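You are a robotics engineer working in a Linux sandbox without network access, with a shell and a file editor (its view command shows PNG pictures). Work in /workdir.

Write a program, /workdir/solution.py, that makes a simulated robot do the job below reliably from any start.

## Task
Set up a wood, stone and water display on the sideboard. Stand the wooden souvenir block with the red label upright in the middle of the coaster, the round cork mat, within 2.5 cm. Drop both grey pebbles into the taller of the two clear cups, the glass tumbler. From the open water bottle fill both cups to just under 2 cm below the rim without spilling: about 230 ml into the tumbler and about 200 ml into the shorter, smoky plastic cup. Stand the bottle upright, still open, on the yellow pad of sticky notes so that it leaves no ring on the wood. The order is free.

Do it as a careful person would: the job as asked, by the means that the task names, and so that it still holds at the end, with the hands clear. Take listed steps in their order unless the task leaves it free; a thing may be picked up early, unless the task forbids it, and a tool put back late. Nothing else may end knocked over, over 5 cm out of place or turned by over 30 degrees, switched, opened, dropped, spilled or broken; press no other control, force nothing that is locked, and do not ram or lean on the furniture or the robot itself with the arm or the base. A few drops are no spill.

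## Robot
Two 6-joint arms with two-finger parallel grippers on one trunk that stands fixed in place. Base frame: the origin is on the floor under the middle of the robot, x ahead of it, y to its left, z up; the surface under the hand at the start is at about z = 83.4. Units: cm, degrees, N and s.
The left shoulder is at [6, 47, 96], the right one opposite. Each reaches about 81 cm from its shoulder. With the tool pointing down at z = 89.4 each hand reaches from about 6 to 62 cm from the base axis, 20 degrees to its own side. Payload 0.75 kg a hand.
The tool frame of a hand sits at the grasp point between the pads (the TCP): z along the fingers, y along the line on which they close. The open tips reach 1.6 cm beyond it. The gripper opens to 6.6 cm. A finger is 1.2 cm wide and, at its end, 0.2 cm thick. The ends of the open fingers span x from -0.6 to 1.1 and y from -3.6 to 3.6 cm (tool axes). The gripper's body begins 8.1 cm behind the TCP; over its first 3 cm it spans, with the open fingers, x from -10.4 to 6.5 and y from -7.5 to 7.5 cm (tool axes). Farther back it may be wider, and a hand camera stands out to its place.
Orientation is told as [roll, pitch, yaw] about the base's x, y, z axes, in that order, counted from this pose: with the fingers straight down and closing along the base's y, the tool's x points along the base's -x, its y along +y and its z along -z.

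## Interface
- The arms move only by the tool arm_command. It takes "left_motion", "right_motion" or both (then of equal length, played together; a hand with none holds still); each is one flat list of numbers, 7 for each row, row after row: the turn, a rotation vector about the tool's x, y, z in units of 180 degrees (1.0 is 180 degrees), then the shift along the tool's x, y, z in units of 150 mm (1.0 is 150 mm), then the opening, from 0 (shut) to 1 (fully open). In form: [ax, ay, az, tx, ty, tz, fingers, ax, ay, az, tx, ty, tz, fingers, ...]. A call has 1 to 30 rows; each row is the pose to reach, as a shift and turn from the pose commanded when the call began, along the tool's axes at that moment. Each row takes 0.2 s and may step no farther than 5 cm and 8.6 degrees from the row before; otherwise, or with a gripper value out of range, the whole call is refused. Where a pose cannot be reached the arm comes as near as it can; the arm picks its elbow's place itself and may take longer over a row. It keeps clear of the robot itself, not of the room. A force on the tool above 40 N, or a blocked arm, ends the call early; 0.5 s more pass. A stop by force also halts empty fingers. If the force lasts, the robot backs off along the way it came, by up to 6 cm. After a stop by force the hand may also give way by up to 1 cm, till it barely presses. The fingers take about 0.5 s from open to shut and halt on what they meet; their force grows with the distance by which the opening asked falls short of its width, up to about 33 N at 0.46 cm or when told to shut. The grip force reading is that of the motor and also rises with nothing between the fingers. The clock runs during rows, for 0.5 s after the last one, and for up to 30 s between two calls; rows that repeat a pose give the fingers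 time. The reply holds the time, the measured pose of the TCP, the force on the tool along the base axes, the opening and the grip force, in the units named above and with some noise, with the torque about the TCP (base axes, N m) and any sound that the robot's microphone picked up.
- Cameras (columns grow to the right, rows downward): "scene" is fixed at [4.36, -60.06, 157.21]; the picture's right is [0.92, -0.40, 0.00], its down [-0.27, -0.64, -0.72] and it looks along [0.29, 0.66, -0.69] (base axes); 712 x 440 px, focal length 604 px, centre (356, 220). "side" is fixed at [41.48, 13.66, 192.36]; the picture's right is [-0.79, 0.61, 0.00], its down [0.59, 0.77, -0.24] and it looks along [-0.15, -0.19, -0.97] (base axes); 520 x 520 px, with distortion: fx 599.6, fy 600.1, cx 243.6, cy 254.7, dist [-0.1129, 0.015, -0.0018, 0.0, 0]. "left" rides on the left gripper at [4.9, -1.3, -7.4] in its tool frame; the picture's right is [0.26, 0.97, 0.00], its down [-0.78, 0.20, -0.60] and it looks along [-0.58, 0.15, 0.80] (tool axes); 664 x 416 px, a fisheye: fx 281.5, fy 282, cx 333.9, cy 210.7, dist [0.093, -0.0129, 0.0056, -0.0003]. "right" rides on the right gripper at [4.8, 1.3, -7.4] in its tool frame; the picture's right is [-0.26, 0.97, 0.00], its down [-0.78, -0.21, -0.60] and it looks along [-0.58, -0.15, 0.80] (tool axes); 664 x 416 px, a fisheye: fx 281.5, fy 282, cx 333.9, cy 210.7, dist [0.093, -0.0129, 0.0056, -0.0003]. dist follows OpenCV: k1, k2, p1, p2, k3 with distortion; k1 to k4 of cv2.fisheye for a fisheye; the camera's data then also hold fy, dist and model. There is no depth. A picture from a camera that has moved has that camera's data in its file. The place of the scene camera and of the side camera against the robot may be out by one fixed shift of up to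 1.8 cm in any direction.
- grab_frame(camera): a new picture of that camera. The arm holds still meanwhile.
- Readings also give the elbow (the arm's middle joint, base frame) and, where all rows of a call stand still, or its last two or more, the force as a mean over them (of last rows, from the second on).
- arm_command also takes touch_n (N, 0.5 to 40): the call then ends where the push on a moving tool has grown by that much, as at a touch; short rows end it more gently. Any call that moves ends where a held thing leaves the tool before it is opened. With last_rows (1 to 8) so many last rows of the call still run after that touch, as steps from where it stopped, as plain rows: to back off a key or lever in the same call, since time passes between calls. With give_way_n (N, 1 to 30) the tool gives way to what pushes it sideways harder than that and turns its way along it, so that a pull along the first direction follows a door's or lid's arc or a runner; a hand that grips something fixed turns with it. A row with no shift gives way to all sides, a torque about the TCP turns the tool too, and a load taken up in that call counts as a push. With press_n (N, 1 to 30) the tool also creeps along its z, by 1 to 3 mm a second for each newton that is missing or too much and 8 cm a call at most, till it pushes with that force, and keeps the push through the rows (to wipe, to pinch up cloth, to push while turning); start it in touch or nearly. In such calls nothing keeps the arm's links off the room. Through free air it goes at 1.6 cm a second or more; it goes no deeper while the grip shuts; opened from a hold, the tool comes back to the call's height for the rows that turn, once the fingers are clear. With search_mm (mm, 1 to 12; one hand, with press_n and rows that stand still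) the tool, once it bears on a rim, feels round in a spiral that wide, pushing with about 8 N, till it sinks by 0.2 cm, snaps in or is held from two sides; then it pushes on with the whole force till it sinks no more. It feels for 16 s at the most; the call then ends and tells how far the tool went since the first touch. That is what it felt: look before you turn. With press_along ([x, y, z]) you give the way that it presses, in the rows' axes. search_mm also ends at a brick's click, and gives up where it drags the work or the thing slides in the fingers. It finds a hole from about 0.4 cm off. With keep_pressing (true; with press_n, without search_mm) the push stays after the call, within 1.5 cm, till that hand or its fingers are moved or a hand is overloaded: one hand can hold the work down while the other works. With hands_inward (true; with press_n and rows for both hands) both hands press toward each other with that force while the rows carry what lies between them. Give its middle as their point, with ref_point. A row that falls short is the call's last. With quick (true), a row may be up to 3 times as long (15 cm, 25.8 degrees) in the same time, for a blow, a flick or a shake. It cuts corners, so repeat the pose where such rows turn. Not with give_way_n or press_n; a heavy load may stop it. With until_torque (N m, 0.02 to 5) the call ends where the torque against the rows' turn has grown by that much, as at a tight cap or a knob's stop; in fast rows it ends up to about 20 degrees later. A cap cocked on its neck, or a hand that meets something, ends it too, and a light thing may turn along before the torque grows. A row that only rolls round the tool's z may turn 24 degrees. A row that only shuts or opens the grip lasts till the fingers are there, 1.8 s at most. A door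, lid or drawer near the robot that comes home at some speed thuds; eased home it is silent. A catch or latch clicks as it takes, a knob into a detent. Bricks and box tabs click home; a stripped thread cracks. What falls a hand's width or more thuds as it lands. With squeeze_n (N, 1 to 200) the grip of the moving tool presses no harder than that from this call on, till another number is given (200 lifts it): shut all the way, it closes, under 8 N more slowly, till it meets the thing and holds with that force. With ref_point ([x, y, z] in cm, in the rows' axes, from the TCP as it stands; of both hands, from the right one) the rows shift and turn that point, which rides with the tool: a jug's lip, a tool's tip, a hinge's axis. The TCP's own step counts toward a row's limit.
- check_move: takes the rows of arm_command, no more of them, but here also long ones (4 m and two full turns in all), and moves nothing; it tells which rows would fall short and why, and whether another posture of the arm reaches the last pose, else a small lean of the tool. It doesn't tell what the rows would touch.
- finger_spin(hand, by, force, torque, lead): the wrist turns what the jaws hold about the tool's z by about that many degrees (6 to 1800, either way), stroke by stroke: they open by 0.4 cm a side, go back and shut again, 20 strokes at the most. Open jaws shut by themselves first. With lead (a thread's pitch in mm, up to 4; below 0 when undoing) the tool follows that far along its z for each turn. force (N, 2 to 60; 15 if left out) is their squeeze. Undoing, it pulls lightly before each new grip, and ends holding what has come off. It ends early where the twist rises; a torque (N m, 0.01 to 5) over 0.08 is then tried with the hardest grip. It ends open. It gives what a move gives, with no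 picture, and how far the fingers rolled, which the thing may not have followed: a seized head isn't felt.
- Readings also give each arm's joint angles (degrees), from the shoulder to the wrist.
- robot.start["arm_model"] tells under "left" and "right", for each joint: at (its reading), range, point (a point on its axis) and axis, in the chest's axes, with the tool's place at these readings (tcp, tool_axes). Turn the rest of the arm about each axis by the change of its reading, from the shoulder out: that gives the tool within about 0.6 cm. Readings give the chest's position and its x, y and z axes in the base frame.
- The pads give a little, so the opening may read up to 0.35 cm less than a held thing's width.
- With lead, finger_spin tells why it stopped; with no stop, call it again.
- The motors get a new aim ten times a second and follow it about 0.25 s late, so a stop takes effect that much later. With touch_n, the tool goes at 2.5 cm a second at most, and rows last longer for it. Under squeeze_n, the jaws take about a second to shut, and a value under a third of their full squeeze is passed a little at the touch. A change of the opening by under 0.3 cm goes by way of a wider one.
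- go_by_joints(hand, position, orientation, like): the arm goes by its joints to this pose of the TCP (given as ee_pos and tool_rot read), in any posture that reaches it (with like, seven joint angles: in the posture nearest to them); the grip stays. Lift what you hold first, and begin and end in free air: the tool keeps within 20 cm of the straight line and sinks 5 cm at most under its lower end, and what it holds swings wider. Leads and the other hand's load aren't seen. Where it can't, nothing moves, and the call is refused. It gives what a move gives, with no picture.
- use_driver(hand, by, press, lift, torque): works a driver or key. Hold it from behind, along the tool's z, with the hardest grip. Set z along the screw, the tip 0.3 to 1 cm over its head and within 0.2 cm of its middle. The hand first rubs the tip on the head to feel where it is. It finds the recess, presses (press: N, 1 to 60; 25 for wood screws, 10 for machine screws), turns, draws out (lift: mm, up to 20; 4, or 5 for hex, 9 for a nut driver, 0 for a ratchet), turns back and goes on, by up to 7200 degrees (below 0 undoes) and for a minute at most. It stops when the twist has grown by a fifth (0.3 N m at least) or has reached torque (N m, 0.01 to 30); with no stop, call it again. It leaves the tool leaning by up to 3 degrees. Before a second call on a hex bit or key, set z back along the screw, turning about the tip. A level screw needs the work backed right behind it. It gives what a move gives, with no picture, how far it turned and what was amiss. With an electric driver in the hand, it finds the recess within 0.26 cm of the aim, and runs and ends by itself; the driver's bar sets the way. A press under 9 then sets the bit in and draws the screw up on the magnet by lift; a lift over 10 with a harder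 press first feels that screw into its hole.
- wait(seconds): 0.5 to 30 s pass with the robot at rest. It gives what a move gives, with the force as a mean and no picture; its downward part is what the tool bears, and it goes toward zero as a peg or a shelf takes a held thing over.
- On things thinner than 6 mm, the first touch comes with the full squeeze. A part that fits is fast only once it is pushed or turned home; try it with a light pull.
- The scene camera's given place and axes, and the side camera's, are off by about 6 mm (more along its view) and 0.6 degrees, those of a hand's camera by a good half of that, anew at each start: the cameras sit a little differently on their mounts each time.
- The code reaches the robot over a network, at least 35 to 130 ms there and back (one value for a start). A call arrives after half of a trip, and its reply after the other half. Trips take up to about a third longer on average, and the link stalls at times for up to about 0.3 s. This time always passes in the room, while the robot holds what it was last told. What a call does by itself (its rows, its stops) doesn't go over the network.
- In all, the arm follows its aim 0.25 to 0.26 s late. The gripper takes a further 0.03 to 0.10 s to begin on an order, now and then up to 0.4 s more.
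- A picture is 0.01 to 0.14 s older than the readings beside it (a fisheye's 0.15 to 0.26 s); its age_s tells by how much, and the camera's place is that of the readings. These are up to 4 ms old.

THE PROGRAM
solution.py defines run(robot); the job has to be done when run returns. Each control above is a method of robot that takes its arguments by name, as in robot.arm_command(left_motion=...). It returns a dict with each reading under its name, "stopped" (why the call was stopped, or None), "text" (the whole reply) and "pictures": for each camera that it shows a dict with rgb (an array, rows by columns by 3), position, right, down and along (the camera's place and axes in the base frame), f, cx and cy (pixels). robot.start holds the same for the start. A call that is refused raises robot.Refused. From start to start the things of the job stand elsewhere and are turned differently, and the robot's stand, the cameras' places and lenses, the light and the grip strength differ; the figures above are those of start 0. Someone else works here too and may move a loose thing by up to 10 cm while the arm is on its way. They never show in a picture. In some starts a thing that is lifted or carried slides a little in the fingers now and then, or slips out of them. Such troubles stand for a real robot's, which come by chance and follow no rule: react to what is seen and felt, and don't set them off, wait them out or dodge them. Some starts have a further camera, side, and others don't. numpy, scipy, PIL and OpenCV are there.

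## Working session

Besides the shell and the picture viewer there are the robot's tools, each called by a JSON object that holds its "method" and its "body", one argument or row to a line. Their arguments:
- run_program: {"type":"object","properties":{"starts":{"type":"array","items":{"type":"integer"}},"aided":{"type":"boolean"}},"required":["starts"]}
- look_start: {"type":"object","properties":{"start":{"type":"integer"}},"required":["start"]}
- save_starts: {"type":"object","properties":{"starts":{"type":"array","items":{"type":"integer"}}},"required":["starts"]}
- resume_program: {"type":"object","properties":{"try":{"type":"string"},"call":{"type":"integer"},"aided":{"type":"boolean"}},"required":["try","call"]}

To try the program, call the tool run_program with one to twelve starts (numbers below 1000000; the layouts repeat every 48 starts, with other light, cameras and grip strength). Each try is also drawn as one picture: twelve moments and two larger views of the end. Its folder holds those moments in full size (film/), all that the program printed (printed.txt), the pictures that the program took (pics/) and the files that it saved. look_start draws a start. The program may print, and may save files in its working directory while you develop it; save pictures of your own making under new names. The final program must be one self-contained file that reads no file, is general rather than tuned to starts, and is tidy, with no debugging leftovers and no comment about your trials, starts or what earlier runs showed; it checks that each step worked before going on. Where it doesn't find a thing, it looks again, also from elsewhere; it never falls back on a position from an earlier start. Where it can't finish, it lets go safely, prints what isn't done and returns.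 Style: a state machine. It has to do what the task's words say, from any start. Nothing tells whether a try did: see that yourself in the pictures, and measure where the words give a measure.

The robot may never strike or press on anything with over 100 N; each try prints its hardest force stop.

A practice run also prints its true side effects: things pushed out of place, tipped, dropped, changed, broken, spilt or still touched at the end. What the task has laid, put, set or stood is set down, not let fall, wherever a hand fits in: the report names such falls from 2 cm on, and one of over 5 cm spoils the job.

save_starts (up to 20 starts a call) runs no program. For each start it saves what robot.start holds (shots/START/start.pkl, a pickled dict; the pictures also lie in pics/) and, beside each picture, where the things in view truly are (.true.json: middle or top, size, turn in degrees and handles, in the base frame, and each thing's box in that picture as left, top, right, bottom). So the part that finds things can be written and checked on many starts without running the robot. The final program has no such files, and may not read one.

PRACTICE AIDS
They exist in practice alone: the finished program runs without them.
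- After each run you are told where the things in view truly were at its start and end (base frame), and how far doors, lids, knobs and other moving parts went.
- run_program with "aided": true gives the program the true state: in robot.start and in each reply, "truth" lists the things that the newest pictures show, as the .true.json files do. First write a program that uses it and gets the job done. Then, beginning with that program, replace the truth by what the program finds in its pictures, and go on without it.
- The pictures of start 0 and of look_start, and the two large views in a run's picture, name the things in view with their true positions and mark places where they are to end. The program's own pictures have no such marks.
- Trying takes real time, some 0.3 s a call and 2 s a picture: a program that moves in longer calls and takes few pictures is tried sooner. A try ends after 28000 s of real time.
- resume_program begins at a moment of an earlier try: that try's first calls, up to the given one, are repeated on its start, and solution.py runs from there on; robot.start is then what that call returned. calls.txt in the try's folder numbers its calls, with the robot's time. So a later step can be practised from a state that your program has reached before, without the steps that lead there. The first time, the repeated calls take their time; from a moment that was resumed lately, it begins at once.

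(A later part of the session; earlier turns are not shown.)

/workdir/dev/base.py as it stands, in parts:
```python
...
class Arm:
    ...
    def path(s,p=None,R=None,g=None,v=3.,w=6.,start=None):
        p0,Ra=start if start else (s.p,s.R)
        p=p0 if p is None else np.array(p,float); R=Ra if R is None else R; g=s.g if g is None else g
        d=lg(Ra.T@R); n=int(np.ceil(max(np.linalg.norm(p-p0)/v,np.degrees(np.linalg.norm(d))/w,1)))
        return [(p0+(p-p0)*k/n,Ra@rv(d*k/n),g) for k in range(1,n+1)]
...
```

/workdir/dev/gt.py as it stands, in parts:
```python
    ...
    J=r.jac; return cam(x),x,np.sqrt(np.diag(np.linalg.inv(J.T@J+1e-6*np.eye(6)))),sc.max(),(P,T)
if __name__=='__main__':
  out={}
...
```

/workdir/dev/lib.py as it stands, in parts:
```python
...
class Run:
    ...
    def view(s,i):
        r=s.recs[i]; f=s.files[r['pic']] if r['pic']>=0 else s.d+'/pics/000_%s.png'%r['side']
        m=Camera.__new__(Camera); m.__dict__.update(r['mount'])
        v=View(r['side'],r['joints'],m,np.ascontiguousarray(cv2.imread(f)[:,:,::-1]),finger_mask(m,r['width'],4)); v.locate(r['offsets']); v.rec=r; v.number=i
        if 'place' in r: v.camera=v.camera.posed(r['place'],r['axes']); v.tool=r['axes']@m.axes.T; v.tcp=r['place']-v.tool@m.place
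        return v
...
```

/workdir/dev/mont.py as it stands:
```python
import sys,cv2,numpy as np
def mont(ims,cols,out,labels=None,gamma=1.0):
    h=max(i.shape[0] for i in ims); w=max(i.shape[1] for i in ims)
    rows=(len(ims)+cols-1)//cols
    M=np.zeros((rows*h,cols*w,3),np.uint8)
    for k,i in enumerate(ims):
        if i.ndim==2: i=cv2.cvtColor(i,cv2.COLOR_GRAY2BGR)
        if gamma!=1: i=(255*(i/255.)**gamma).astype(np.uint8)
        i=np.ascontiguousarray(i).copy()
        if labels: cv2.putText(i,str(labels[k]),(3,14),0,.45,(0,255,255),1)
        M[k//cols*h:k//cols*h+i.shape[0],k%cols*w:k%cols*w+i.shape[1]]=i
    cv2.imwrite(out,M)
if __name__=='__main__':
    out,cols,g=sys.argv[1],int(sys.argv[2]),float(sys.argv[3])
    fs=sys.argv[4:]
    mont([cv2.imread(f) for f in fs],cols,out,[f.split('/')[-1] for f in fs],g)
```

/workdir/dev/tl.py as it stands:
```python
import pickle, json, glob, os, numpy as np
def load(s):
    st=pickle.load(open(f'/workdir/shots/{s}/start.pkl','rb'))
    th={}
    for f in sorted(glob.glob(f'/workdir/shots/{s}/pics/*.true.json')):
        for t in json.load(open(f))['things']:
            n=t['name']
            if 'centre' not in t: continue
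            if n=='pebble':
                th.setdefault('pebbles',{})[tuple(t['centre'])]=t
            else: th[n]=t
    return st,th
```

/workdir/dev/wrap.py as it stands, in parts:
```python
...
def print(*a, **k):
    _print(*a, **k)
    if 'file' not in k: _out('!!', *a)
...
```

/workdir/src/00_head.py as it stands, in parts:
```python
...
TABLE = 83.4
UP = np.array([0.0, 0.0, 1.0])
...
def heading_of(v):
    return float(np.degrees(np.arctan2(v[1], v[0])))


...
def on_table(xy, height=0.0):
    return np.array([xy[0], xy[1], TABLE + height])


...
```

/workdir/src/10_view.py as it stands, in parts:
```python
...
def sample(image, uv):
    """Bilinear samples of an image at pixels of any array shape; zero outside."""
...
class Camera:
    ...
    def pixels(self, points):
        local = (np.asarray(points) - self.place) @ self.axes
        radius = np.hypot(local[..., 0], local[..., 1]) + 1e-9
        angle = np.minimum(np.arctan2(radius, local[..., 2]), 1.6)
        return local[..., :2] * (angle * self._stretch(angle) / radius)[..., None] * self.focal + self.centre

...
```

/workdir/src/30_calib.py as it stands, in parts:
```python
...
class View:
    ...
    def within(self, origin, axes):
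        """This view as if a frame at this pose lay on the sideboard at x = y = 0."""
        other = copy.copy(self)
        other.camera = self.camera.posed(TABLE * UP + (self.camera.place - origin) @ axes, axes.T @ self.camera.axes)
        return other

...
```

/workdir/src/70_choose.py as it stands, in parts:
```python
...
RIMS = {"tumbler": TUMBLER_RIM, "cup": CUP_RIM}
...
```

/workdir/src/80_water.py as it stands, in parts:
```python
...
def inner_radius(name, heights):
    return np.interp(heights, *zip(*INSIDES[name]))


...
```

```bash
cd /workdir && cat dev/wrap.py dev/lib.py dev/show.py dev/t19.py build.sh
```

```text
# ======== DEV WRAPPER (not part of the final program)
import pickle, time, traceback
np.set_printoptions(precision=2, suppress=True, linewidth=200)
LOG = dict(views=[], events=[], moves=[])
DEV = dict(state=None, truth=None, job=None, calls=0, last={})
TRUE_NAMES = {'block': 'wooden souvenir block', 'bottle': 'water bottle', 'cup': 'clear pen cup', 'pad': 'sticky notes', 'trophy': 'brass trophy', 'chest': 'keepsake chest'}
def _out(*a):
    with open('dev.txt', 'a') as f: print('%3d %5.1f' % (DEV['calls'], max(h.time for h in DEV['job'].hands) if DEV['job'] else 0), *a, file=f)
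def _true(name, near):
    c = [t for t in DEV['truth'] or [] if t['name'] == TRUE_NAMES.get(name, kind_of(name)) and 'centre' in t]
    if not c: return None
    t = min(c, key=lambda t: flat_distance(t['centre'], near)); p = np.array(t['centre'][:2] + [t['foot_top_z'][0]], float)
    if name == 'block': p += about(2, np.radians(t['yaw'] + 90)) @ [0, .9, 0]
    return p, t
class _Robot:
    def __init__(s, r): s.r = r; s.start = r.start; s.Refused = r.Refused; DEV['truth'] = r.start.get('truth')
    def __getattr__(s, n):
        def call(**k):
            rep = getattr(s.r, n)(**k); DEV['calls'] += 1
            if n == 'grab_frame':
                DEV['truth'] = rep.get('truth'); DEV['pic'] = DEV.get('pic', -1) + 1
                for t in DEV['truth'] or []:
                    if 'size' in t and 'centre' in t:
                        key = t['name'] + str(round(max(t['size'][:2]), 0) if t['name'] == 'pebble' else ''); old = DEV['last'].get(key)
                        held = any(h.load and TRUE_NAMES.get(h.load, kind_of(h.load)) == t['name'] for h in DEV['job'].hands)
                        if old and not held and np.linalg.norm(np.subtract(old, t['centre'])) > .25: _out('   TRUTH MOVED', key, old, '->', t['centre'], 'tilt', t['tilt'])
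                        DEV['last'][key] = t['centre']
            else:
                extra = [l for l in rep['text'].split('\n') if l.strip() and not l.startswith(('left_', 'right_', 'chest', 't:', 'right joints', 'left joints'))]
                if extra or rep['stopped']: _out('   TEXT', rep['stopped'], extra)
            return rep
        return call
def _wrap(cls, name, after=None, before=None):
    f = getattr(cls, name)
    def g(*a, **k):
        if before: before(*a, **k)
        r = f(*a, **k)
        if after: after(r, *a, **k)
        return r
    g.__name__ = name; setattr(cls, name, g)
def _state(n):
    def b(job): DEV['state'] = n; DEV['job'] = job; _out('==', n, job.task)
    _wrap(Job, n, before=b)
for _n in 'survey recover pick_block place_block pick_pebble drop_pebble pick_bottle pour stand_bottle inspect put_down finish'.split():
    if hasattr(Job, _n): _state(_n)
def _view(v, hand, pic):
    job = DEV['job']; v.number = len(LOG['views']); DEV['views'] = DEV.get('views', []) + [v] if DEV['state'] == 'survey' else DEV.get('views', [])
    LOG['views'].append(dict(side=v.side, joints=v.joints, mount=dict(v.mount.__dict__), width=hand.width, offsets=hand.offsets.copy(), pic=DEV.get('pic', -1), state=DEV['state'], task=job.task,
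        truth=DEV['truth'], places={k: p.copy() for k, p in job.scene.places.items()}, t=max(h.time for h in job.hands), call=DEV['calls'], loads={h.side: (h.load, h.grip, h.joints) for h in job.hands}))
_wrap(Hand, 'view_of', _view)
def _survey(r, S, views):
    for v in views: LOG['views'][v.number].update(place=v.camera.place, axes=v.camera.axes)
    o = ''
    for n, p in S.places.items():
        t = [e for w in LOG['views'] for e in w['truth'] or []]; keep = DEV['truth']; DEV['truth'] = t; t = _true(n, p); DEV['truth'] = keep
        o += ' %s %.2f%s' % (n, SHAPES[kind_of(n)].likeness(views, p[None], .16)[0], (p[:2] - t[0][:2]).round(1) if t else '@%s' % p[:2].round(1))
    _out('  ', o[:170]); _out('  ', o[170:]); _out('   offsets', [np.degrees(h.offsets).round(1) for h in DEV['job'].hands])
_wrap(Scene, 'survey', _survey)
_wrap(Scene, 'candidates', lambda r, *a, **k: DEV.update(found=r))
def _spot(r, S, name, view):
    t = _true(name, S.places[name]); LOG['events'].append(dict(kind='spot', name=name, view=view.number, result=r))
    _out('   spot', name, 'v%d' % view.number, view.side, 'range %.0f' % np.linalg.norm(view.camera.place - on_table(S.places[name])), 'scores', np.array(DEV['scores'][-3:]),
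         *(('err', r[0] - t[0]) if r and t else ('at', r[0]) if r else ('NONE',)), *(('yaw %.0f tilt %.1f' % (heading_of(r[1][:, 0]), tilt_of(r[1])),) if r else ()))
_wrap(Shape, 'likeness', lambda r, *a, **k: DEV.update(scores=DEV.get('scores', [])[-4:] + [r[0]]) if len(r) == 1 else None)
def _refind(r, S, name, views, reach):
    t = _true(name, S.places[name]); _out('   refind', name, [v.number for v in views], [(round(s, 2), p[:2].round(1)) for s, p in DEV['found']], 'truth', t and t[0])
_wrap(Scene, 'refind', _refind)
_wrap(Scene, 'spot', _spot)
def _cmd(hand, *a, **k): pass
_command = Hand.command
def command(hand, aims, **k):
    try: return _command(hand, aims, **k)
    finally: LOG['moves'].append(dict(side=hand.side, call=DEV['calls'], t=hand.time, state=DEV['state'], aim=hand.aim.copy(), readings=hand.readings.copy(), target=hand.target.copy(), offsets=hand.offsets.copy(), width=hand.width, force=hand.force, rows=len(aims)))
Hand.command = command
def _err(hand): return 'err %s %.1fdeg F %s w %.2f' % (hand.pose[0] - hand.goal[0], np.degrees(np.linalg.norm(turn_of(hand.pose[1] @ hand.goal[1].T))), hand.force.round(0), hand.width)
for _n in ('touch_down', 'grasp', 'release'):
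    _wrap(Hand, _n, lambda r, hand, *a, _n=_n, **k: _out('  ', _n, hand.side, _err(hand), *(('above %s' % (hand.pose[0] - a[0]),) if _n == 'touch_down' else ())))
def _held(r, job, hand):
    g, s = hand.grip, hand.seen_grip; o, ax = hand.held_pose(); t = _true(hand.load, o); mid = o + ax @ ([0, 0, 10.65] if hand.load == 'bottle' else [0, -.9, 6.25])
    LOG['events'].append(dict(kind='held', name=hand.load, view=len(LOG['views']) - 1, grip=g, seen=s))
    _out('   held v%d' % (len(LOG['views']) - 1), np.array(hand.seen_scores), 'seen-grip', g[1].T @ (s[0] - g[0]), np.degrees(turn_of(g[1].T @ s[1])).round(1), 'tilt %.1f' % tilt_of(ax), *(('true tilt', t[1]['tilt'], 'centre err', mid - t[1]['centre']) if t else ()))
_wrap(Job, 'held', _held)
def _gauge(r, G, name, view, origin, axes): LOG['events'].append(dict(kind='gauge', name=name, view=view.number, origin=origin, axes=axes))
_wrap(Gauge, '__init__', _gauge)
def _weigh(r, W, name, levels, scores):
    h = DEV['job'].right; t = _true('bottle', h.pose[0])
    _out('   level v%d' % (len(LOG['views']) - 1), 'tilt %.1f' % tilt_of(h.held_pose()[1]), t[1]['tilt'] if t else '', 'peak %.2f (%.1f)' % (levels[np.argmax(scores)], scores.max()), 'est %.2f+-%.2f' % (level_of(name, np.median(W.poured[name])), level_of(name, W.poured[name]).std()), 'bias %.1f ease %.0f content %.0f' % (W.bias.mean(), W.ease.mean(), W.content.mean()), _err(h))
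    LOG['events'].append(dict(kind='weigh', name=name, view=len(LOG['views']) - 1))
_wrap(Water, 'weigh', _weigh)
_wrap(Water, 'run', lambda r, W, name, *a: LOG['events'].append(dict(kind='run', name=name, args=a, t=DEV['job'].right.time)))
_or = Choice.or_trouble
def or_trouble(c, what): _out('   choice', what, 'cost %.1f' % c.cost, np.round(c.values, 2), 'q', np.degrees(c.joints[0]).round(0)); return _or(c, what)
Choice.or_trouble = or_trouble
_print = print
def print(*a, **k):
    _print(*a, **k)
    if 'file' not in k: _out('!!', *a)
def run(robot):
    t0 = time.time()
    try: Job(_Robot(robot)).run()
    except Exception: print(traceback.format_exc())
    finally:
        pickle.dump(LOG, open('log.pkl', 'wb')); _out('real %.0f s, cpu %.0f s, pictures %d' % (time.time() - t0, time.process_time(), len(LOG['views'])))
import sys,glob,pickle,json,os,time
sys.path.insert(0,'/workdir/dev')
exec(''.join(open(f).read() for f in sorted(glob.glob('/workdir/src/*.py'))))
from mont import mont
from tl import load
np.set_printoptions(precision=2,suppress=True,linewidth=170)
def reading_axes(a): return Rotation.from_euler('xyz',a,degrees=True).as_matrix()@TOOL_DOWN
def given_mount(st,h):
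    C=Camera(st['pictures'][h]); Rt=reading_axes(st[h+'_tool_rot'])
    return C.posed(Rt.T@(C.place-st[h+'_ee_pos']),Rt.T@C.axes)
def load_survey(d):
    rec=pickle.load(open(d+'/rec.pkl','rb')); st=rec[0]
    for h in('left','right'):
        j=json.load(open(f'{d}/pics/000_{h}.json')); j['rgb']=cv2.imread(f'{d}/pics/000_{h}.png')[:,:,::-1]; st['pictures'][h]=j
    return st,rec
def truth_of(s):
    _,th=load(s%48); return th
def draw(im,uv,col=(0,0,255),k=1):
    for u,v in np.reshape(uv,(-1,2)):
        if 0<=(u+.5)*k<im.shape[1]-1 and 0<=(v+.5)*k<im.shape[0]-1: im[int((v+.5)*k),int((u+.5)*k)]=col
def survey_views(d,skip=('rshut','r7','r8','l3','l4')):
    st,rec=load_survey(d); V=[]
    for h in('right','left'):
        m=given_mount(st,h); Ps=[(r['pictures'][h],r['extra']['tag']) for r in rec[1:] if h in r['pictures'] and r['extra']['tag'] not in skip]
        c=calibrate_mount(m,[p['rgb'] for p,_ in Ps[:2]]); mask=finger_mask(c,6.6,4)
        for p,tag in Ps+[(st['pictures'][h],h[0]+'s')]:
            C=Camera(p); Rt=C.axes@m.axes.T; tcp=C.place-Rt@m.place
            v=View(h,inverse(h,tcp,Rt,1)[0],c,np.ascontiguousarray(p['rgb']),mask); v.tag=tag; V.append(v)
    return V
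def ortho(V,P,stat=np.nanmedian):
    import warnings; warnings.simplefilter('ignore'); S=[]
    for v in V:
        uv=v.camera.pixels(P); im=sample(v.rgb[:,:,::-1].astype(np.float32),uv); im[~v.shows(uv)|(np.linalg.norm(P-v.camera.place,axis=-1)>60)]=np.nan; S.append(im)
    return np.nan_to_num(stat(S,0)).astype(np.uint8)
def cached_views(s):
    V=[]
    for side,j,md,rgb,mask,p,a,tag in pickle.load(open(f'/workdir/v/views{s}.pkl','rb')):
        m=Camera.__new__(Camera); m.__dict__.update(md); v=View(side,j,m,rgb,mask); v.camera=v.camera.posed(p,a); v.tag=tag
        v.tool=a@m.axes.T; v.tcp=p-v.tool@m.place; V.append(v)
    return V
LAY=pickle.load(open('/workdir/v/layouts.pkl','rb'))
def ticks(im,k,r0,c0,step=1):
    im=np.ascontiguousarray(im)
    for i in np.arange(r0%(k*step),im.shape[0],k*step):
        for j in np.arange(c0%(k*step),im.shape[1],k*step):
            cv2.circle(im,(int(j),int(i)),1+(i==r0 or j==c0),(0,255,0),-1) if (i==r0 or j==c0 or ((i-r0)%(5*k)==0 and (j-c0)%(5*k)==0)) else im.__setitem__((int(i),int(j)),(0,255,0))
    return im
def true_places(s):
    l=LAY[s%48]; P={n:np.r_[l[n],0] for n in('coaster','tumbler','cup','bottle','pad','lid','chest') if np.isfinite(l[n]).all()}
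    P['block']=np.r_[l['block']+[0,.9],0]; P['pad'][2]=np.radians(l['padyaw']); P['trophy']=np.r_[l['chest']+[-.7,-15.7],0]; P['wall']=np.array([l['chest'][0]+8.3,0,0])
    for i,p in enumerate(l['pebbles']): P[f'pebble {i+1}']=np.r_[p[0],0]
    return P
def wo(P,*n): return {k:v for k,v in P.items() if k not in n}
TRUE_NAMES = {'block': 'wooden souvenir block', 'bottle': 'water bottle', 'cup': 'clear pen cup', 'pad': 'sticky notes', 'trophy': 'brass trophy', 'chest': 'keepsake chest'}
class Run:
    def __init__(s,d):
        s.d=d=glob.glob('/workdir/runs/'+d)[0]; s.log=pickle.load(open(d+'/log.pkl','rb')); s.recs=s.log['views']; s.start=int(d.split('start')[1]); s.name=d.split('/')[-1]
        s.files=[f for f in sorted(glob.glob(d+'/pics/*.png')) if not os.path.basename(f).startswith('000')]; s.events=s.log['events']
    def view(s,i):
        r=s.recs[i]; f=s.files[r['pic']] if r['pic']>=0 else s.d+'/pics/000_%s.png'%r['side']
        m=Camera.__new__(Camera); m.__dict__.update(r['mount'])
        v=View(r['side'],r['joints'],m,np.ascontiguousarray(cv2.imread(f)[:,:,::-1]),finger_mask(m,r['width'],4)); v.locate(r['offsets']); v.rec=r; v.number=i
        if 'place' in r: v.camera=v.camera.posed(r['place'],r['axes']); v.tool=r['axes']@m.axes.T; v.tcp=r['place']-v.tool@m.place
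        return v
    def survey(s): return [s.view(i) for i,r in enumerate(s.recs) if 'place' in r]
def true_frame(v,name,near=None):
    c=[t for t in v.rec['truth'] or [] if t['name']==TRUE_NAMES.get(name,kind_of(name)) and 'centre' in t]
    if not c: return None
    near=v.rec['places'].get(name,c[0]['centre']) if near is None else near
    t=min(c,key=lambda t:flat_distance(t['centre'],near)); p=np.array(t['centre'][:2]+[t['foot_top_z'][0]],float); a=about(2,np.radians(t['yaw']+90*(name=='block')))
    if name=='block': p+=a@[0,.9,0]
    return p,a
def overlay(v,name=None,frame=None,im=None,col=(0,255,0),k=1):
    if im is None:
        im=(255*(v.rgb[:,:,::-1]/255.)**.75).astype(np.uint8); im=cv2.resize(im,None,fx=k,fy=k,interpolation=cv2.INTER_CUBIC)
    if name and frame:
        cam=v.within(*frame).camera; P,T,seen=SHAPES[kind_of(name)].contours(np.zeros((1,3)),cam.place); uv=cam.pixels(P[0][seen[0]])
        for p in uv[v.shows(uv)]: cv2.circle(im,tuple(int((c+.5)*k) for c in p),1,col,-1)
    return im
# show.py run:view:name ...   green = truth, red = result
exec(open('/workdir/dev/lib.py').read())
ims=[];lab=[]
for a in sys.argv[2:]:
    d,vs,n=a.split(':'); R=Run(d)
    for i in map(int,vs.split(',')):
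        v=R.view(i); im=overlay(v,n,true_frame(v,n) if n else None)
        for e in R.events:
            if e.get('view')==i and e['kind']=='spot' and e['result']: overlay(v,e['name'],e['result'],im,(0,0,255))
            if e.get('view')==i and e['kind']=='held': overlay(v,e['name'],(v.tcp+v.tool@e['seen'][0],v.tool@e['seen'][1]),im,(0,0,255))
        ims.append(im); lab.append('%s v%d'%(R.name,i))
if os.path.exists('v/a.png'): os.remove('v/a.png')
mont(ims,int(sys.argv[1]),'v/a.png',lab)
exec(open('/workdir/dev/lib.py').read())
d='runs/006_start2'; rec=pickle.load(open(d+'/rec.pkl','rb'))
st,_=load(2)
m=given_mount(st,'left'); V={}; T={}
for r in rec:
    if 't' in r: t=r['t']
    e=r.get('extra') or {}
    if e.get('cam')=='left':
        p=r['pictures']['left']
        if not V: c=calibrate_mount(m,[p['rgb']]); mask=finger_mask(c,6.6,4)
        C=Camera(p); Rt=C.axes@m.axes.T; tcp=C.place-Rt@m.place
        V[e['tag']]=View('left',inverse('left',tcp,Rt,1)[0],c,np.ascontiguousarray(p['rgb']),mask); T[e['tag']]=t
v=V['p52']; sh=SHAPES['tumbler']
F=search(sh,[v],LAY[2]['tumbler']+grid(span(5,.6),span(5,.6))); print(F[:3])
pose,cam=fit(sh,v,F[0][1],(.04,.5,1.,.01),10); print(pose,cam.place-v.camera.place,np.degrees(turn_of(cam.axes@v.camera.axes.T)))
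ims=[]
for tag in('p52','p82'):
    v=V[tag]; im=cv2.resize(v.rgb[:,:,::-1],None,fx=4,fy=4,interpolation=cv2.INTER_CUBIC)
    P,Tn,seen=sh.contours(pose[None],cam.place); uv=cam.pixels(P[0][seen[0]]); draw(im,uv,(0,255,0),4); u0=(uv.mean(0)*4).astype(int); ims.append(im[max(0,u0[1]-300):u0[1]+300,max(0,u0[0]-250):u0[0]+250])
# unrolled wall
H=np.arange(9.6,-.6,-.025); toward=heading_of(cam.place-on_table(pose)); A=np.radians(toward+np.arange(-75,76,2.5))
rad=lambda h:np.interp(h,[0,9.2],[3.25,3.7])
P=on_table(pose)+np.stack([rad(H)[:,None]*np.cos(A),rad(H)[:,None]*np.sin(A),H[:,None]+0*A],-1)
un=[sample(V[t].rgb[:,:,::-1].copy(),cam.pixels(P)) for t in V]
un=np.hstack(un); 
for h in range(10): cv2.putText(un,str(h),(0,int((9.6-h)*40)+4),0,.4,(0,255,255),1)
print(T)
top=np.hstack(ims); W=max(top.shape[1],un.shape[1]); pad=lambda a:np.pad(a,((0,0),(0,W-a.shape[1]),(0,0)))
mont([np.vstack([pad(top),pad(un)])],1,'v/a.png',None,.8)
#!/bin/bash
# build.sh [final]
cd /workdir
python - "$1" <<'P'
import glob,sys
s='\n\n'.join(open(f).read().strip('\n')+'\n' for f in sorted(glob.glob('src/*.py')))
if sys.argv[1]!='final': s+=open('dev/wrap.py').read()
open('solution.py','w').write(s); compile(s,'solution.py','exec'); print(len(s.split('\n')),'lines')
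P
```

```bash
cd /workdir && cat runs/010_start2/dev.txt | cut -c1-230 | sed -n 1,140p
```

```text
  0   0.0 == survey None
 32  28.2     wall 0.65@[ 58.5 -25. ] coaster 0.85[ 0.1 -0.2] block 0.69[0.1 0. ] trophy 0.52[-0.4 -0.3] chest 0.71[ 0.1 -0.2] bottle 0.72[-0.3 -0. ] tumbler 0.56[-0.1 -0.2] cup 0.63[
 32  28.2    0.  0.2] pad 0.70[ 0. -0.] lid 0.68[-0.3 -0.1] pebble 1 0.64[-0.3 -0.2] pebble 2 0.56[-0.5 -0.1] lamp 0.65@[ 50.5 -48.3]
 32  28.2    offsets [array([-0.2, -0.3, -0.1,  1.4, -0.5,  0.5]), array([-0.3, -0.1, -0.2,  0.8,  0.1, -2.1])]
 32  28.2 == pick_block block
 32  28.2    choice grasp the block cost 5.1 [21.  1.] q [ 40.  11.  91.  26.  61. -60.]
 35  48.6    spot block v12 right range 27 scores [0.56 0.61 0.35] err [-0.14  0.69  0.1 ] yaw 0 tilt 0.9
 40  54.7    grasp right err [0.19 0.08 0.17] 0.6deg F [-8. -7.  1.] w 0.93
 43  58.3 == place_block block
 45  59.1    held v13 [0.46 0.35 0.41] seen-grip [ 0.29 -0.11  0.12] [ 0.7 -1.  -0.3] tilt 1.0 true tilt 1 centre err [-0.11  0.59 -0.05]
 45  59.1    choice set the block down cost 1.7 0.01 q [ 62.  42.  52.  15.  60. -34.]
 45  59.1    choice watch the coaster cost 0.9 [-52.5  52.   26. ] q [ 52. -31. 147.   0.  26.  -0.]
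 52  69.2    held v14 [0.35 0.35 0.33] seen-grip [ 0.18 -0.14 -0.39] [ 1.6 -0.2 -0.2] tilt 0.4 true tilt 1 centre err [-0.05  0.52  0.07]
 54  70.1    spot coaster v15 left range 26 scores [0.6  0.6  0.35] err [-0.02  0.06  0.19] yaw 0 tilt 0.2
 66  79.3    touch_down right err [0.1  0.18 0.  ] 1.2deg F [-0. -1.  1.] w 0.93 above [ 0.1   0.18 -0.05]
 69  81.4    release right err [ 0.02 -0.07 -0.18] 0.3deg F [-2. -4.  0.] w 6.59
 72  84.5    spot block v17 left range 26 scores [0.45 0.52 0.4 ] err [0.03 0.36 0.17] yaw 3 tilt 0.7
 72  84.5    spot coaster v17 left range 26 scores [0.49 0.49 0.35] err [-0.01 -0.03  0.06] yaw 0 tilt 0.1
 72  84.5 == pick_pebble pebble 1
 72  84.5    choice grasp the pebble cost 2.3 [-60.  80.   0.] q [ 33.  33.  67. -10.  81.  95.]
 78  98.0    spot pebble 1 v18 right range 18 scores [0.72 0.72 0.24] err [-0.09 -0.11  0.08] yaw 0 tilt 0.1
 87 106.2    touch_down right err [ 0.1  -0.05 -0.06] 0.4deg F [-2. -1.  8.] w 4.60 above [ 0.1  -0.05  0.11]
 89 109.2    grasp right err [-0.03 -0.03  0.02] 0.1deg F [ 6.  5. 12.] w 1.91
 91 112.1 == drop_pebble pebble 1
 91 112.1    choice reach into the tumbler cost 0.2 [-45.  90.] q [52.  7. 93. -0. 80. 97.]
 94 115.0    spot tumbler v19 right range 23 scores [0.45 0.51 0.19] err [ 0.12 -0.25  0.18] yaw 0 tilt 0.1
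101 123.0    release right err [0.14 0.11 0.21] 0.2deg F [ 1.  1. -0.] w 2.89
104 125.8    TRUTH MOVED pebble2.0 [30.4, -15.8, 97.7] -> [31.3, -13.7, 85.5] tilt 31
104 125.8 == pick_pebble pebble 2
104 125.8    choice grasp the pebble cost 3.7 [105.  90.   0.] q [ 39.   3. 112.   0.  65. -66.]
108 134.3    spot pebble 2 v21 right range 17 scores [0.69 0.69 0.13] err [-0.48  0.25 -0.14] yaw 0 tilt 0.0
116 141.8    touch_down right err [ 0.04  0.01 -0.11] 0.3deg F [3. 1. 8.] w 4.64 above [0.04 0.01 0.31]
118 144.7    grasp right err [-0.23 -0.02 -0.13] 0.2deg F [-1.  1. 12.] w 2.45
120 147.6 == drop_pebble pebble 2
120 147.6    choice reach into the tumbler cost 0.1 [120.  90.] q [ 53.   8.  92.   0.  80. -67.]
123 150.2    spot tumbler v22 right range 24 scores [0.33 0.67 0.2 ] err [-0.35  0.45  0.17] yaw 0 tilt 0.9
127 155.8    release right err [0.05 0.03 0.04] 0.3deg F [-1. -1. -2.] w 3.44
130 158.6    TRUTH MOVED pebble3.0 [30.5, -16.4, 98.7] -> [30.0, -15.4, 85.3] tilt 0
130 158.6 == pick_bottle tumbler
130 158.6    choice grasp the bottle cost 0.0 -0.52 q [ 55.  16. 130. -88.  79. 146.]
135 168.8    spot bottle v24 right range 21 scores [0.59 0.59 0.24] err [-0.33 -0.1   0.06] yaw -0 tilt 0.4
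139 173.0    spot bottle v25 right range 16 scores [0.53 0.55 0.  ] err [ 0.05 -0.31  0.  ] yaw 0 tilt 0.3
145 180.7    grasp right err [0.15 0.04 0.12] 0.4deg F [-1. -2.  7.] w 5.77
147 181.5    held v26 [0.58 0.55 0.53] seen-grip [-0.1   0.22  0.19] [ 0.7 -0.1  0. ] tilt 0.4 true tilt 1 centre err [ 0.16 -0.22 -0.01]
150 185.8 == pour tumbler
152 186.6    held v27 [0.58 0.56 0.55] seen-grip [-0.12  0.25  0.19] [ 0.9 -0.   0. ] tilt 0.3 true tilt 1 centre err [ 0.23 -0.2  -0.07]
152 186.6    choice pour into the tumbler cost 1.0 [52.5 90.   1.2] q [ 20.   4. 126.  58.  85. -89.]
152 186.6    choice watch the tumbler cost 0.5 [-67.5  52.   22. ] q [70. 19. 85. -2. 38.  4.]
155 193.1    spot tumbler v28 left range 26 scores [0.54 0.57 0.14] err [ 0.16 -0.    0.22] yaw 0 tilt 0.2
161 209.2    held v29 [0.55 0.51 0.35] seen-grip [-0.16  0.3   0.11] [ 0.9  0.2 -0. ] tilt 44.5 true tilt 45 centre err [ 0.04  0.2  -0.05]
163 210.1    spot tumbler v30 left range 26 scores [0.55 0.56 0.15] err [ 0.15 -0.01  0.34] yaw 0 tilt 0.5
167 212.6    level v31 tilt 50.1 50 peak 7.15 (0.8) est 1.36+-0.05 bias 0.0 ease 27 content 478 err [0.11 0.03 0.06] 0.2deg F [-13.  -5.  -6.] w 5.75
170 214.2    level v32 tilt 55.6 56 peak 1.05 (1.4) est 1.40+-0.08 bias 0.0 ease 27 content 477 err [ 0.1   0.04 -0.01] 0.3deg F [-14.  -5.  -6.] w 5.75
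173 215.8    level v33 tilt 61.5 62 peak 1.20 (2.4) est 1.43+-0.11 bias -0.1 ease 27 content 476 err [-0.07 -0.04  0.03] 0.1deg F [-14.  -5.  -4.] w 5.75
176 217.4    level v34 tilt 67.2 68 peak 8.40 (1.8) est 1.55+-0.17 bias 0.0 ease 27 content 473 err [0.02 0.   0.02] 0.2deg F [-12.  -5.  -4.] w 5.75
179 219.1    level v35 tilt 73.0 73 peak 2.45 (3.0) est 1.89+-0.32 bias 0.5 ease 27 content 458 err [0.07 0.04 0.05] 0.3deg F [-14.  -5.  -4.] w 5.75
182 220.8    level v36 tilt 75.3 76 peak 2.80 (3.6) est 2.87+-0.33 bias 1.5 ease 31 content 434 err [-0.01 -0.03 -0.02] 0.1deg F [-12.  -5.  -5.] w 5.75
185 222.3    level v37 tilt 77.0 77 peak 3.15 (3.3) est 3.26+-0.21 bias 1.5 ease 31 content 418 err [-0.06  0.02 -0.05] 0.3deg F [-13.  -6.  -5.] w 5.75
188 223.9    level v38 tilt 78.5 79 peak 3.55 (2.1) est 3.68+-0.24 bias 1.3 ease 31 content 402 err [ 0.02 -0.08  0.02] 0.1deg F [-13.  -4.  -5.] w 5.75
191 225.5    level v39 tilt 79.8 80 peak 8.40 (2.5) est 4.10+-0.23 bias 1.0 ease 30 content 388 err [0.02 0.05 0.07] 0.2deg F [-13.  -5.  -4.] w 5.75
194 227.1    level v40 tilt 80.6 81 peak 4.35 (2.1) est 4.37+-0.24 bias 0.5 ease 30 content 378 err [-0.06 -0.04  0.02] 0.2deg F [-13.  -6.  -4.] w 5.73
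197 228.7    level v41 tilt 82.2 82 peak 4.10 (2.8) est 4.94+-0.34 bias 0.7 ease 30 content 354 err [ 0.06 -0.01  0.05] 0.3deg F [-12.  -6.  -4.] w 5.73
200 230.2    level v42 tilt 82.6 83 peak 4.20 (3.2) est 5.44+-0.40 bias 0.7 ease 30 content 337 err [ 0.04  0.05 -0.02] 0.2deg F [-13.  -5.  -4.] w 5.73
203 231.8    level v43 tilt 83.6 84 peak 4.20 (2.7) est 6.02+-0.29 bias 0.8 ease 31 content 313 err [-0.03  0.   -0.05] 0.2deg F [-13.  -5.  -3.] w 5.73
206 233.4    level v44 tilt 84.8 85 peak 6.40 (2.7) est 6.51+-0.20 bias 0.8 ease 30 content 292 err [ 0.02  0.06 -0.03] 0.4deg F [-5. -2. -2.] w 5.73
209 235.0    level v45 tilt 84.8 85 peak 6.90 (3.0) est 6.93+-0.12 bias 0.8 ease 30 content 275 err [ 0.1  -0.   -0.03] 0.3deg F [-2. -1. -0.] w 5.73
215 240.8    level v46 tilt 45.4 45 peak 7.35 (3.1) est 7.34+-0.12 bias 1.1 ease 29 content 260 err [-0.08 -0.04 -0.23] 0.6deg F [14.  4. -6.] w 5.73
215 240.8 == pour cup
217 241.6    held v47 [0.47 0.42 0.33] seen-grip [-0.24  0.24  0.1 ] [0.5 0.8 0. ] tilt 45.3 true tilt 45 centre err [ 0.02  0.25 -0.09]
217 241.6    choice pour into the cup cost 3.1 [-15.   65.    2.5] q [ 55.   8. 107. -34.  24.  79.]
217 241.6    choice watch the cup cost 1.9 [-60.  52.  35.] q [ 51.   5.  93.   8.  44. -14.]
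220 245.3    spot cup v48 left range 36 scores [0.44 0.46 0.2 ] err [-0.06  0.25  0.48] yaw -0 tilt 0.3
225 256.8    held v49 [0.55 0.52 0.42] seen-grip [0.14 0.09 0.01] [-0.3 -1.6 -0. ] tilt 44.9 true tilt 44 centre err [ 0.19  0.04 -0.05]
227 257.7    spot cup v50 left range 37 scores [0.45 0.46 0.18] err [-0.03  0.19  0.47] yaw -0 tilt 0.4
231 263.6    level v51 tilt 84.7 83 peak 0.20 (0.8) est 0.38+-0.07 bias 1.1 ease 29 content 258 err [0.04 0.02 0.05] 0.2deg F [-13. -11.  -5.] w 5.73
234 265.2    level v52 tilt 86.6 85 peak 4.35 (1.0) est 0.96+-0.17 bias 1.1 ease 29 content 240 err [ 0.02 -0.01  0.03] 0.1deg F [-14. -11.  -6.] w 5.73
237 266.8    level v53 tilt 87.4 86 peak 5.10 (2.3) est 1.63+-0.26 bias 1.1 ease 29 content 219 err [ 0.01  0.03 -0.01] 0.2deg F [-14. -11.  -5.] w 5.73
240 268.4    level v54 tilt 88.5 87 peak 1.25 (2.2) est 2.19+-0.36 bias 1.1 ease 29 content 202 err [0.08 0.03 0.09] 0.4deg F [-13. -10.  -5.] w 5.73
243 270.0    level v55 tilt 89.5 88 peak 1.70 (3.4) est 2.47+-0.60 bias 0.6 ease 28 content 191 err [-0.04 -0.   -0.02] 0.3deg F [-13. -11.  -6.] w 5.73
246 271.6    level v56 tilt 90.5 89 peak 5.25 (2.0) est 2.38+-0.68 bias 0.2 ease 27 content 181 err [-0.05  0.02  0.  ] 0.1deg F [-14. -10.  -6.] w 5.73
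249 273.1    level v57 tilt 91.7 90 peak 2.80 (3.7) est 2.75+-0.29 bias -0.5 ease 24 content 178 err [ 0.07 -0.01  0.04] 0.3deg F [-14. -11.  -6.] w 5.73
252 274.7    level v58 tilt 92.5 91 peak 3.25 (3.7) est 3.30+-0.15 bias -0.6 ease 24 content 160 err [0.03 0.06 0.11] 0.1deg F [-14. -12.  -4.] w 5.73
255 276.3    level v59 tilt 93.5 92 peak 3.65 (3.2) est 3.76+-0.13 bias -0.7 ease 23 content 143 err [0.07 0.05 0.15] 0.4deg F [-8. -6. -2.] w 5.72
258 277.9    level v60 tilt 94.9 93 peak 3.60 (3.0) est 4.16+-0.21 bias -0.9 ease 22 content 125 err [-0.11 -0.04 -0.08] 0.5deg F [-14. -10.  -5.] w 5.72
261 279.5    level v61 tilt 95.4 94 peak 3.60 (3.0) est 4.67+-0.26 bias -1.0 ease 22 content 106 err [-0.04  0.    0.03] 0.1deg F [-15. -11.  -4.] w 5.72
264 281.1    level v62 tilt 95.3 94 peak 3.55 (3.0) est 5.05+-0.28 bias -1.0 ease 22 content 92 err [ 0.07 -0.03  0.13] 0.1deg F [-13. -11.  -4.] w 5.72
267 282.7    level v63 tilt 95.5 94 peak 3.55 (3.1) est 5.34+-0.36 bias -1.0 ease 22 content 81 err [0.12 0.06 0.15] 0.4deg F [-9. -6. -2.] w 5.70
272 288.6    level v64 tilt 45.5 43 peak 5.85 (3.7) est 5.82+-0.21 bias -0.6 ease 22 content 71 err [ 0.04 -0.15 -0.94] 1.6deg F [11. 14. -3.] w 5.70
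272 288.6 == stand_bottle bottle
272 288.6    choice stand the bottle on the pad cost 0.0 -0.26 q [ 39.  29. 104. -87.  78. 131.]
272 288.6    choice watch the pad cost 5.1 [-30.  36.  52.] q [ 94.  46.  44. -51.  69.  74.]
277 301.3    held v65 [0.54 0.4  0.38] seen-grip [0.06 0.05 0.1 ] [-0.4 -0.9  0. ] tilt 0.2 true tilt 2 centre err [ 0.15 -0.25  0.01]
279 302.2    spot pad v66 left range 52 scores [0.62 0.63 0.63] err [ 0.19 -0.18  0.28] yaw 28 tilt 0.3
291 311.3    touch_down right err [ 0.25 -0.01 -0.  ] 1.1deg F [10.  7.  4.] w 5.70 above [ 0.25 -0.01 -0.22]
294 313.5    release right err [ 0.25 -0.01  0.08] 1.1deg F [ 1.  0. -0.] w 6.62
298 318.1    TRUTH MOVED water bottle [52.8, -34.7, 95.1] -> [53.0, -34.9, 95.1] tilt 0
298 318.1    spot bottle v68 left range 52 scores [0.34 0.34 0.33] NONE
298 318.1 !! Trouble: the bottle is not where it was.
298 318.1 == recover bottle
298 318.1    choice look for the bottle cost 0.4 [-45.  70.  30.] q [ 36.  17.  55. -20. 103.  75.]
301 322.7    choice look for the bottle cost 0.9 [22.5 70.  30. ] q [ 11.  -9.  89.   4.  80. -11.]
304 327.3    refind bottle [69, 70] [(0.53, array([ 53.1, -35.1]))] truth [ 53.  -34.9  84.4]
304 327.3 == pick_bottle bottle
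304 327.3    choice grasp the bottle cost 0.0 -0.52 q [  36.   22.  115. -102.   66.  138.]
308 338.5    spot bottle v71 right range 21 scores [0.56 0.56 0.34] err [-0.22 -0.09  0.08] yaw -0 tilt 0.1
312 342.5    spot bottle v72 right range 17 scores [0.54 0.54 0.07] err [-0.06 -0.    0.15] yaw 0 tilt 0.1
318 350.4    grasp right err [ 0.   -0.02 -0.  ] 0.5deg F [-0.  2.  3.] w 5.82
320 351.1    held v73 [0.59 0.55 0.52] seen-grip [ 0.14 -0.04  0.08] [ 0.9 -0.1  0. ] tilt 0.2 true tilt 1 centre err [-0.07  0.1   0.07]
322 354.6 == stand_bottle bottle
322 354.6    choice stand the bottle on the pad cost 0.0 -0.26 q [ 38.  29. 104. -87.  79. 131.]
322 354.6    choice watch the pad cost 4.9 [-75.  45.  52.] q [ 47.  19.  74.  26.  49. -39.]
327 362.8    held v74 [0.6  0.53 0.42] seen-grip [ 0.1  -0.05  0.08] [0.9 0.1 0. ] tilt 0.2 true tilt 1 centre err [-0.1   0.12  0.02]
329 363.8    spot pad v75 left range 52 scores [0.68 0.71 0.7 ] err [-0.18  0.18  0.1 ] yaw 27 tilt 0.2
342 373.6    touch_down right err [ 0.14  0.06 -0.13] 1.2deg F [6. 5. 3.] w 5.82 above [0.14 0.06 0.  ]
345 375.8    release right err [ 0.13  0.04 -0.11] 1.2deg F [ 0. -0. -0.] w 6.59
349 380.4    spot bottle v77 left range 52 scores [0.33 0.32 0.01] NONE
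349 380.4 !! Trouble: the bottle is not where it was.
349 380.4 == recover bottle
349 380.4    choice look for the bottle cost 0.4 [-45.  70.  30.] q [ 37.  17.  56. -20. 103.  76.]
352 384.6    choice look for the bottle cost 0.8 [22.5 70.  30. ] q [ 12. -10.  90.   4.  80. -10.]
355 389.1    refind bottle [78, 79] [(0.53, array([ 52.6, -34.9]))] truth [ 52.5 -34.6  84.4]
355 389.1 == pick_bottle bottle
355 389.1    choice grasp the bottle cost 0.0 -0.79 q [ 39.  29. 104. -87.  79. 132.]
359 398.5    spot bottle v80 right range 21 scores [0.56 0.56 0.48] err [-0.28 -0.06  0.09] yaw -0 tilt 0.1
366 404.7    spot bottle v81 right range 16 scores [0.54 0.54 0.14] err [-0.22  0.02  0.13] yaw 0 tilt 0.4
372 412.0    grasp right err [ 0.02 -0.04 -0.02] 0.3deg F [ 0. -0.  5.] w 5.78
374 412.7    held v82 [0.55 0.51 0.42] seen-grip [ 0.19 -0.07  0.06] [ 0.7 -0.7  0. ] tilt 0.4 true tilt 1 centre err [-0.08  0.07  0.08]
377 417.2 == stand_bottle bottle
377 417.2    choice stand the bottle on the pad cost 0.0 -0.17 q [ 39.  34.  95. -80.  87. 128.]
377 417.2    choice watch the pad cost 4.8 [-37.5  45.   52. ] q [ 85.  37.  45. -34.  69.  52.]
383 426.1    held v83 [0.56 0.47 0.43] seen-grip [ 0.18 -0.09  0.07] [ 0.6 -0.7  0. ] tilt 0.3 true tilt 1 centre err [0.01 0.02 0.14]
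385 427.0    spot pad v84 left range 53 scores [0.65 0.71 0.66] err [ 0.26 -0.56  0.2 ] yaw 28 tilt 0.3
396 435.5    touch_down right err [ 0.12  0.08 -0.05] 0.8deg F [3. 3. 4.] w 5.81 above [ 0.12  0.08 -0.04]
399 437.9    release right err [ 0.12  0.08 -0.05] 0.8deg F [ 0.  0. -0.] w 6.58
403 442.5    spot bottle v86 left range 53 scores [0.33 0.33 0.32] NONE
403 442.5 !! Trouble: the bottle is not where it was.
403 442.5 == recover bottle
403 442.5    choice look for the bottle cost 0.4 [-45.  70.  30.] q [ 36.  17.  56. -20. 103.  75.]
406 446.7    choice look for the bottle cost 0.9 [22.5 70.  30. ] q [ 11. -10.  90.   4.  80. -12.]
409 451.4    refind bottle [87, 88] [(0.53, array([ 53.1, -35.7]))] truth [ 53.1 -35.4  84.4]
```

```bash
cd /workdir && cat > dev/t27.py <<'E'
# unrolled walls of a pour: t27.py run name
exec(open('/workdir/dev/lib.py').read())
def pours(R):
    out=[]
    for e in R.events:
        if e['kind']=='gauge': out.append(dict(e,views=[]))
        if e['kind']=='weigh': out[-1]['views'].append(e['view'])
    return out
if __name__=='__main__':
  rows=[]
  for a in sys.argv[1:]:
    d,name=a.split(':'); R=Run(d); P=[p for p in pours(R) if p['name']==name][0]
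    v0=R.view(P['view']); cam=v0.within(P['origin'],P['axes']).camera
    top=RIMS[name][0]+.4
    H=np.arange(top,-1.0,-.033); A=np.radians(heading_of(cam.place)+np.arange(-75,76,2.0))
    rad=inner_radius(name,H)[:,None]
    uv=cam.pixels(np.stack([rad*np.cos(A),rad*np.sin(A),TABLE+H[:,None]+0*A],-1))
    un=np.hstack([np.pad(sample(R.view(i).rgb[:,:,::-1].copy(),uv),((0,0),(0,3),(0,0))) for i in [P['view']]+P['views']])
    un=np.clip(255*(un/np.percentile(un,99.5))**.8,0,255).astype(np.uint8)
    for h in range(int(top)+1):
        cv2.putText(un,str(h),(0,int((top-h)*30)+4),0,.4,(0,255,255),1); un[int((top-h)*30),76::79]=(0,255,255); un[int((top-h)*30),77::79]=(0,255,255); un[int((top-h)*30),78::79]=(0,255,255)
    rows.append(un); print(a,[P['view']]+P['views'],'cam',cam.place-TABLE*UP)
  W=max(r.shape[1] for r in rows)
  if os.path.exists('v/a.png'): os.remove('v/a.png')
  cv2.imwrite('v/a.png',np.vstack([np.pad(r,((0,4),(0,W-r.shape[1]),(0,0))) for r in rows]))
E
python dev/t27.py 010_start2:tumbler 010_start2:cup 010_start101:tumbler 010_start101:cup
```

```text
010_start2:tumbler [30, 31, 32, 33, 34, 35, 36, 37, 38, 39, 40, 41, 42, 43, 44, 45, 46] cam [-8.57 16.26 17.77]
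010_start2:cup [50, 51, 52, 53, 54, 55, 56, 57, 58, 59, 60, 61, 62, 63, 64] cam [-16.18  22.98  23.  ]
010_start101:tumbler [37, 38, 39, 40, 41, 42, 43, 44, 45, 46, 47, 48, 49, 50, 51, 52, 53, 54] cam [-12.09  13.56  18.04]
010_start101:cup [58, 59, 60, 61, 62, 63, 64, 65, 66, 67] cam [-10.27  14.97  16.02]
```

View /workdir/v/a.png

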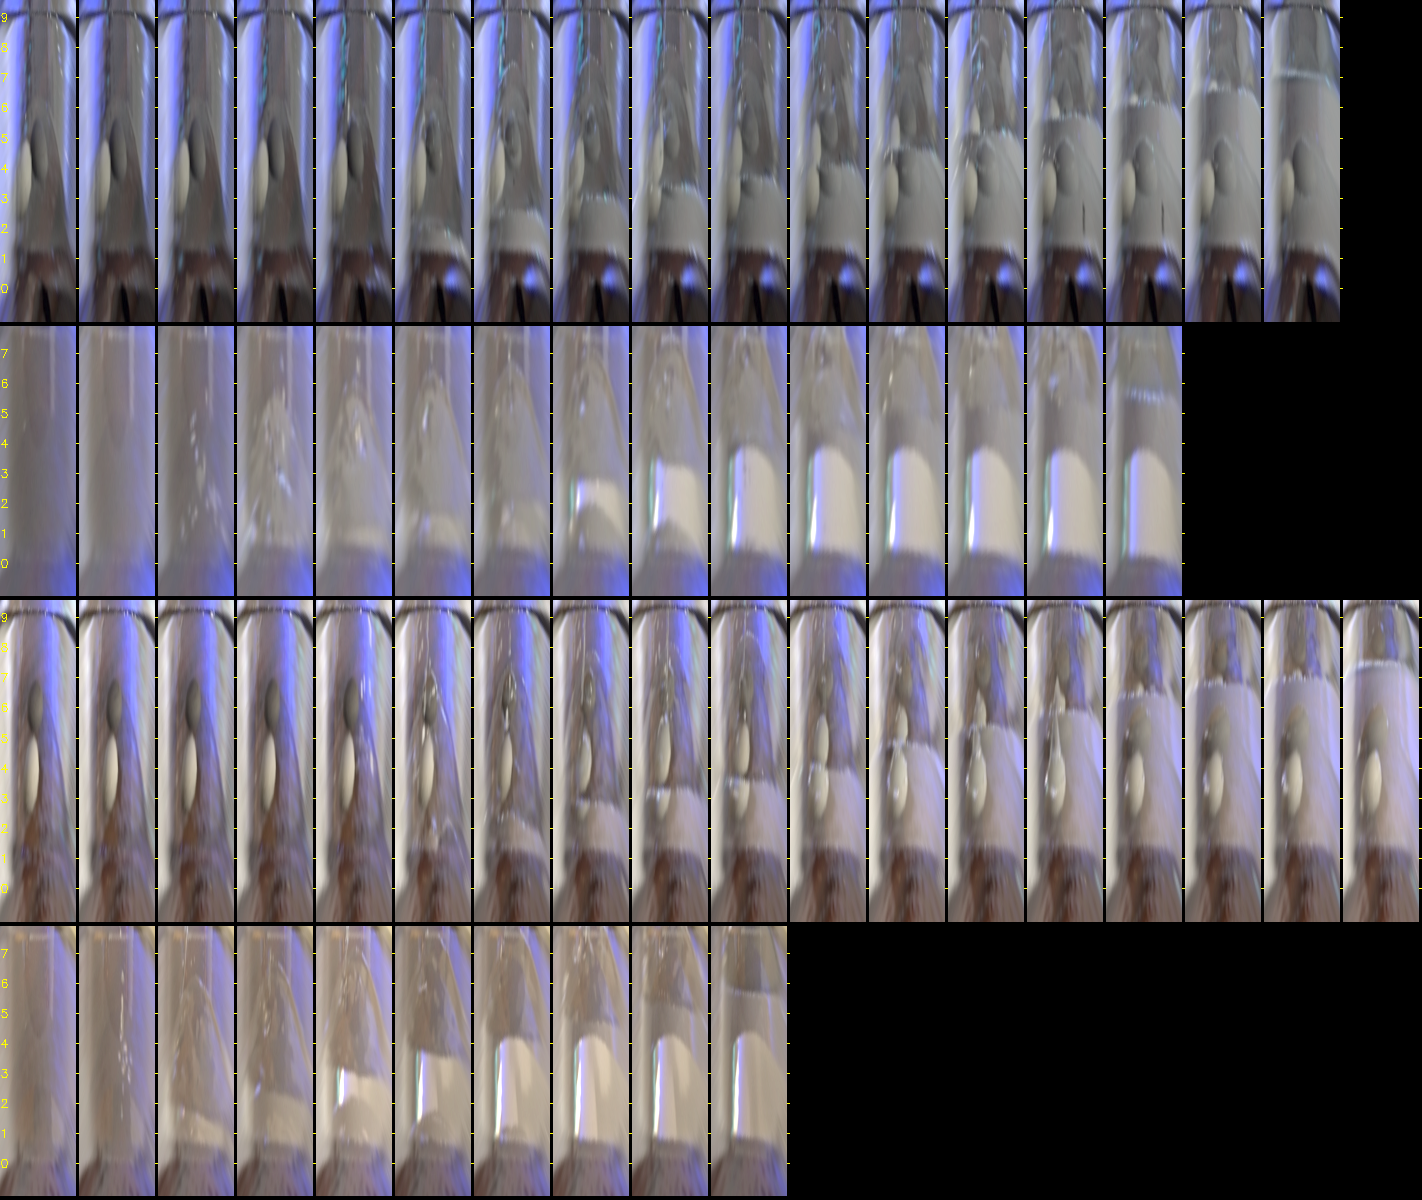

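```bash
cd /workdir && cat > dev/t28.py <<'E'
# crops of a pour: t28.py cols run:name:views
exec(open('/workdir/dev/t27.py').read().split("if __name__")[0])
ims=[];lab=[]
for a in sys.argv[2:]:
    d,name,vs=a.split(':'); R=Run(d); P=[p for p in pours(R) if p['name']==name][0]
    v0=R.view(P['view']); cam=v0.within(P['origin'],P['axes']).camera
    c=cam.pixels(on_table([0,0],6.0)); r=int(9*282/np.linalg.norm(cam.place-on_table([0,0],5)))
    for i in map(int,vs.split(',')):
        im=cv2.getRectSubPix(R.view(i).rgb[:,:,::-1].copy(),(int(1.5*r),2*r),tuple(c)); im=cv2.resize(im,(330,440),interpolation=cv2.INTER_CUBIC)
        ims.append(np.clip(255*(im/np.percentile(im,99.5))**.8,0,255).astype(np.uint8)); lab.append('%s v%d'%(d[4:],i))
if os.path.exists('v/a.png'): os.remove('v/a.png')
mont(ims,int(sys.argv[1]),'v/a.png',lab)
E
python dev/t28.py 4 010_start2:tumbler:30,38,44,46 010_start2:cup:50,57,62,64 010_start101:cup:58,62,65,67
```

```text
(no output)
```

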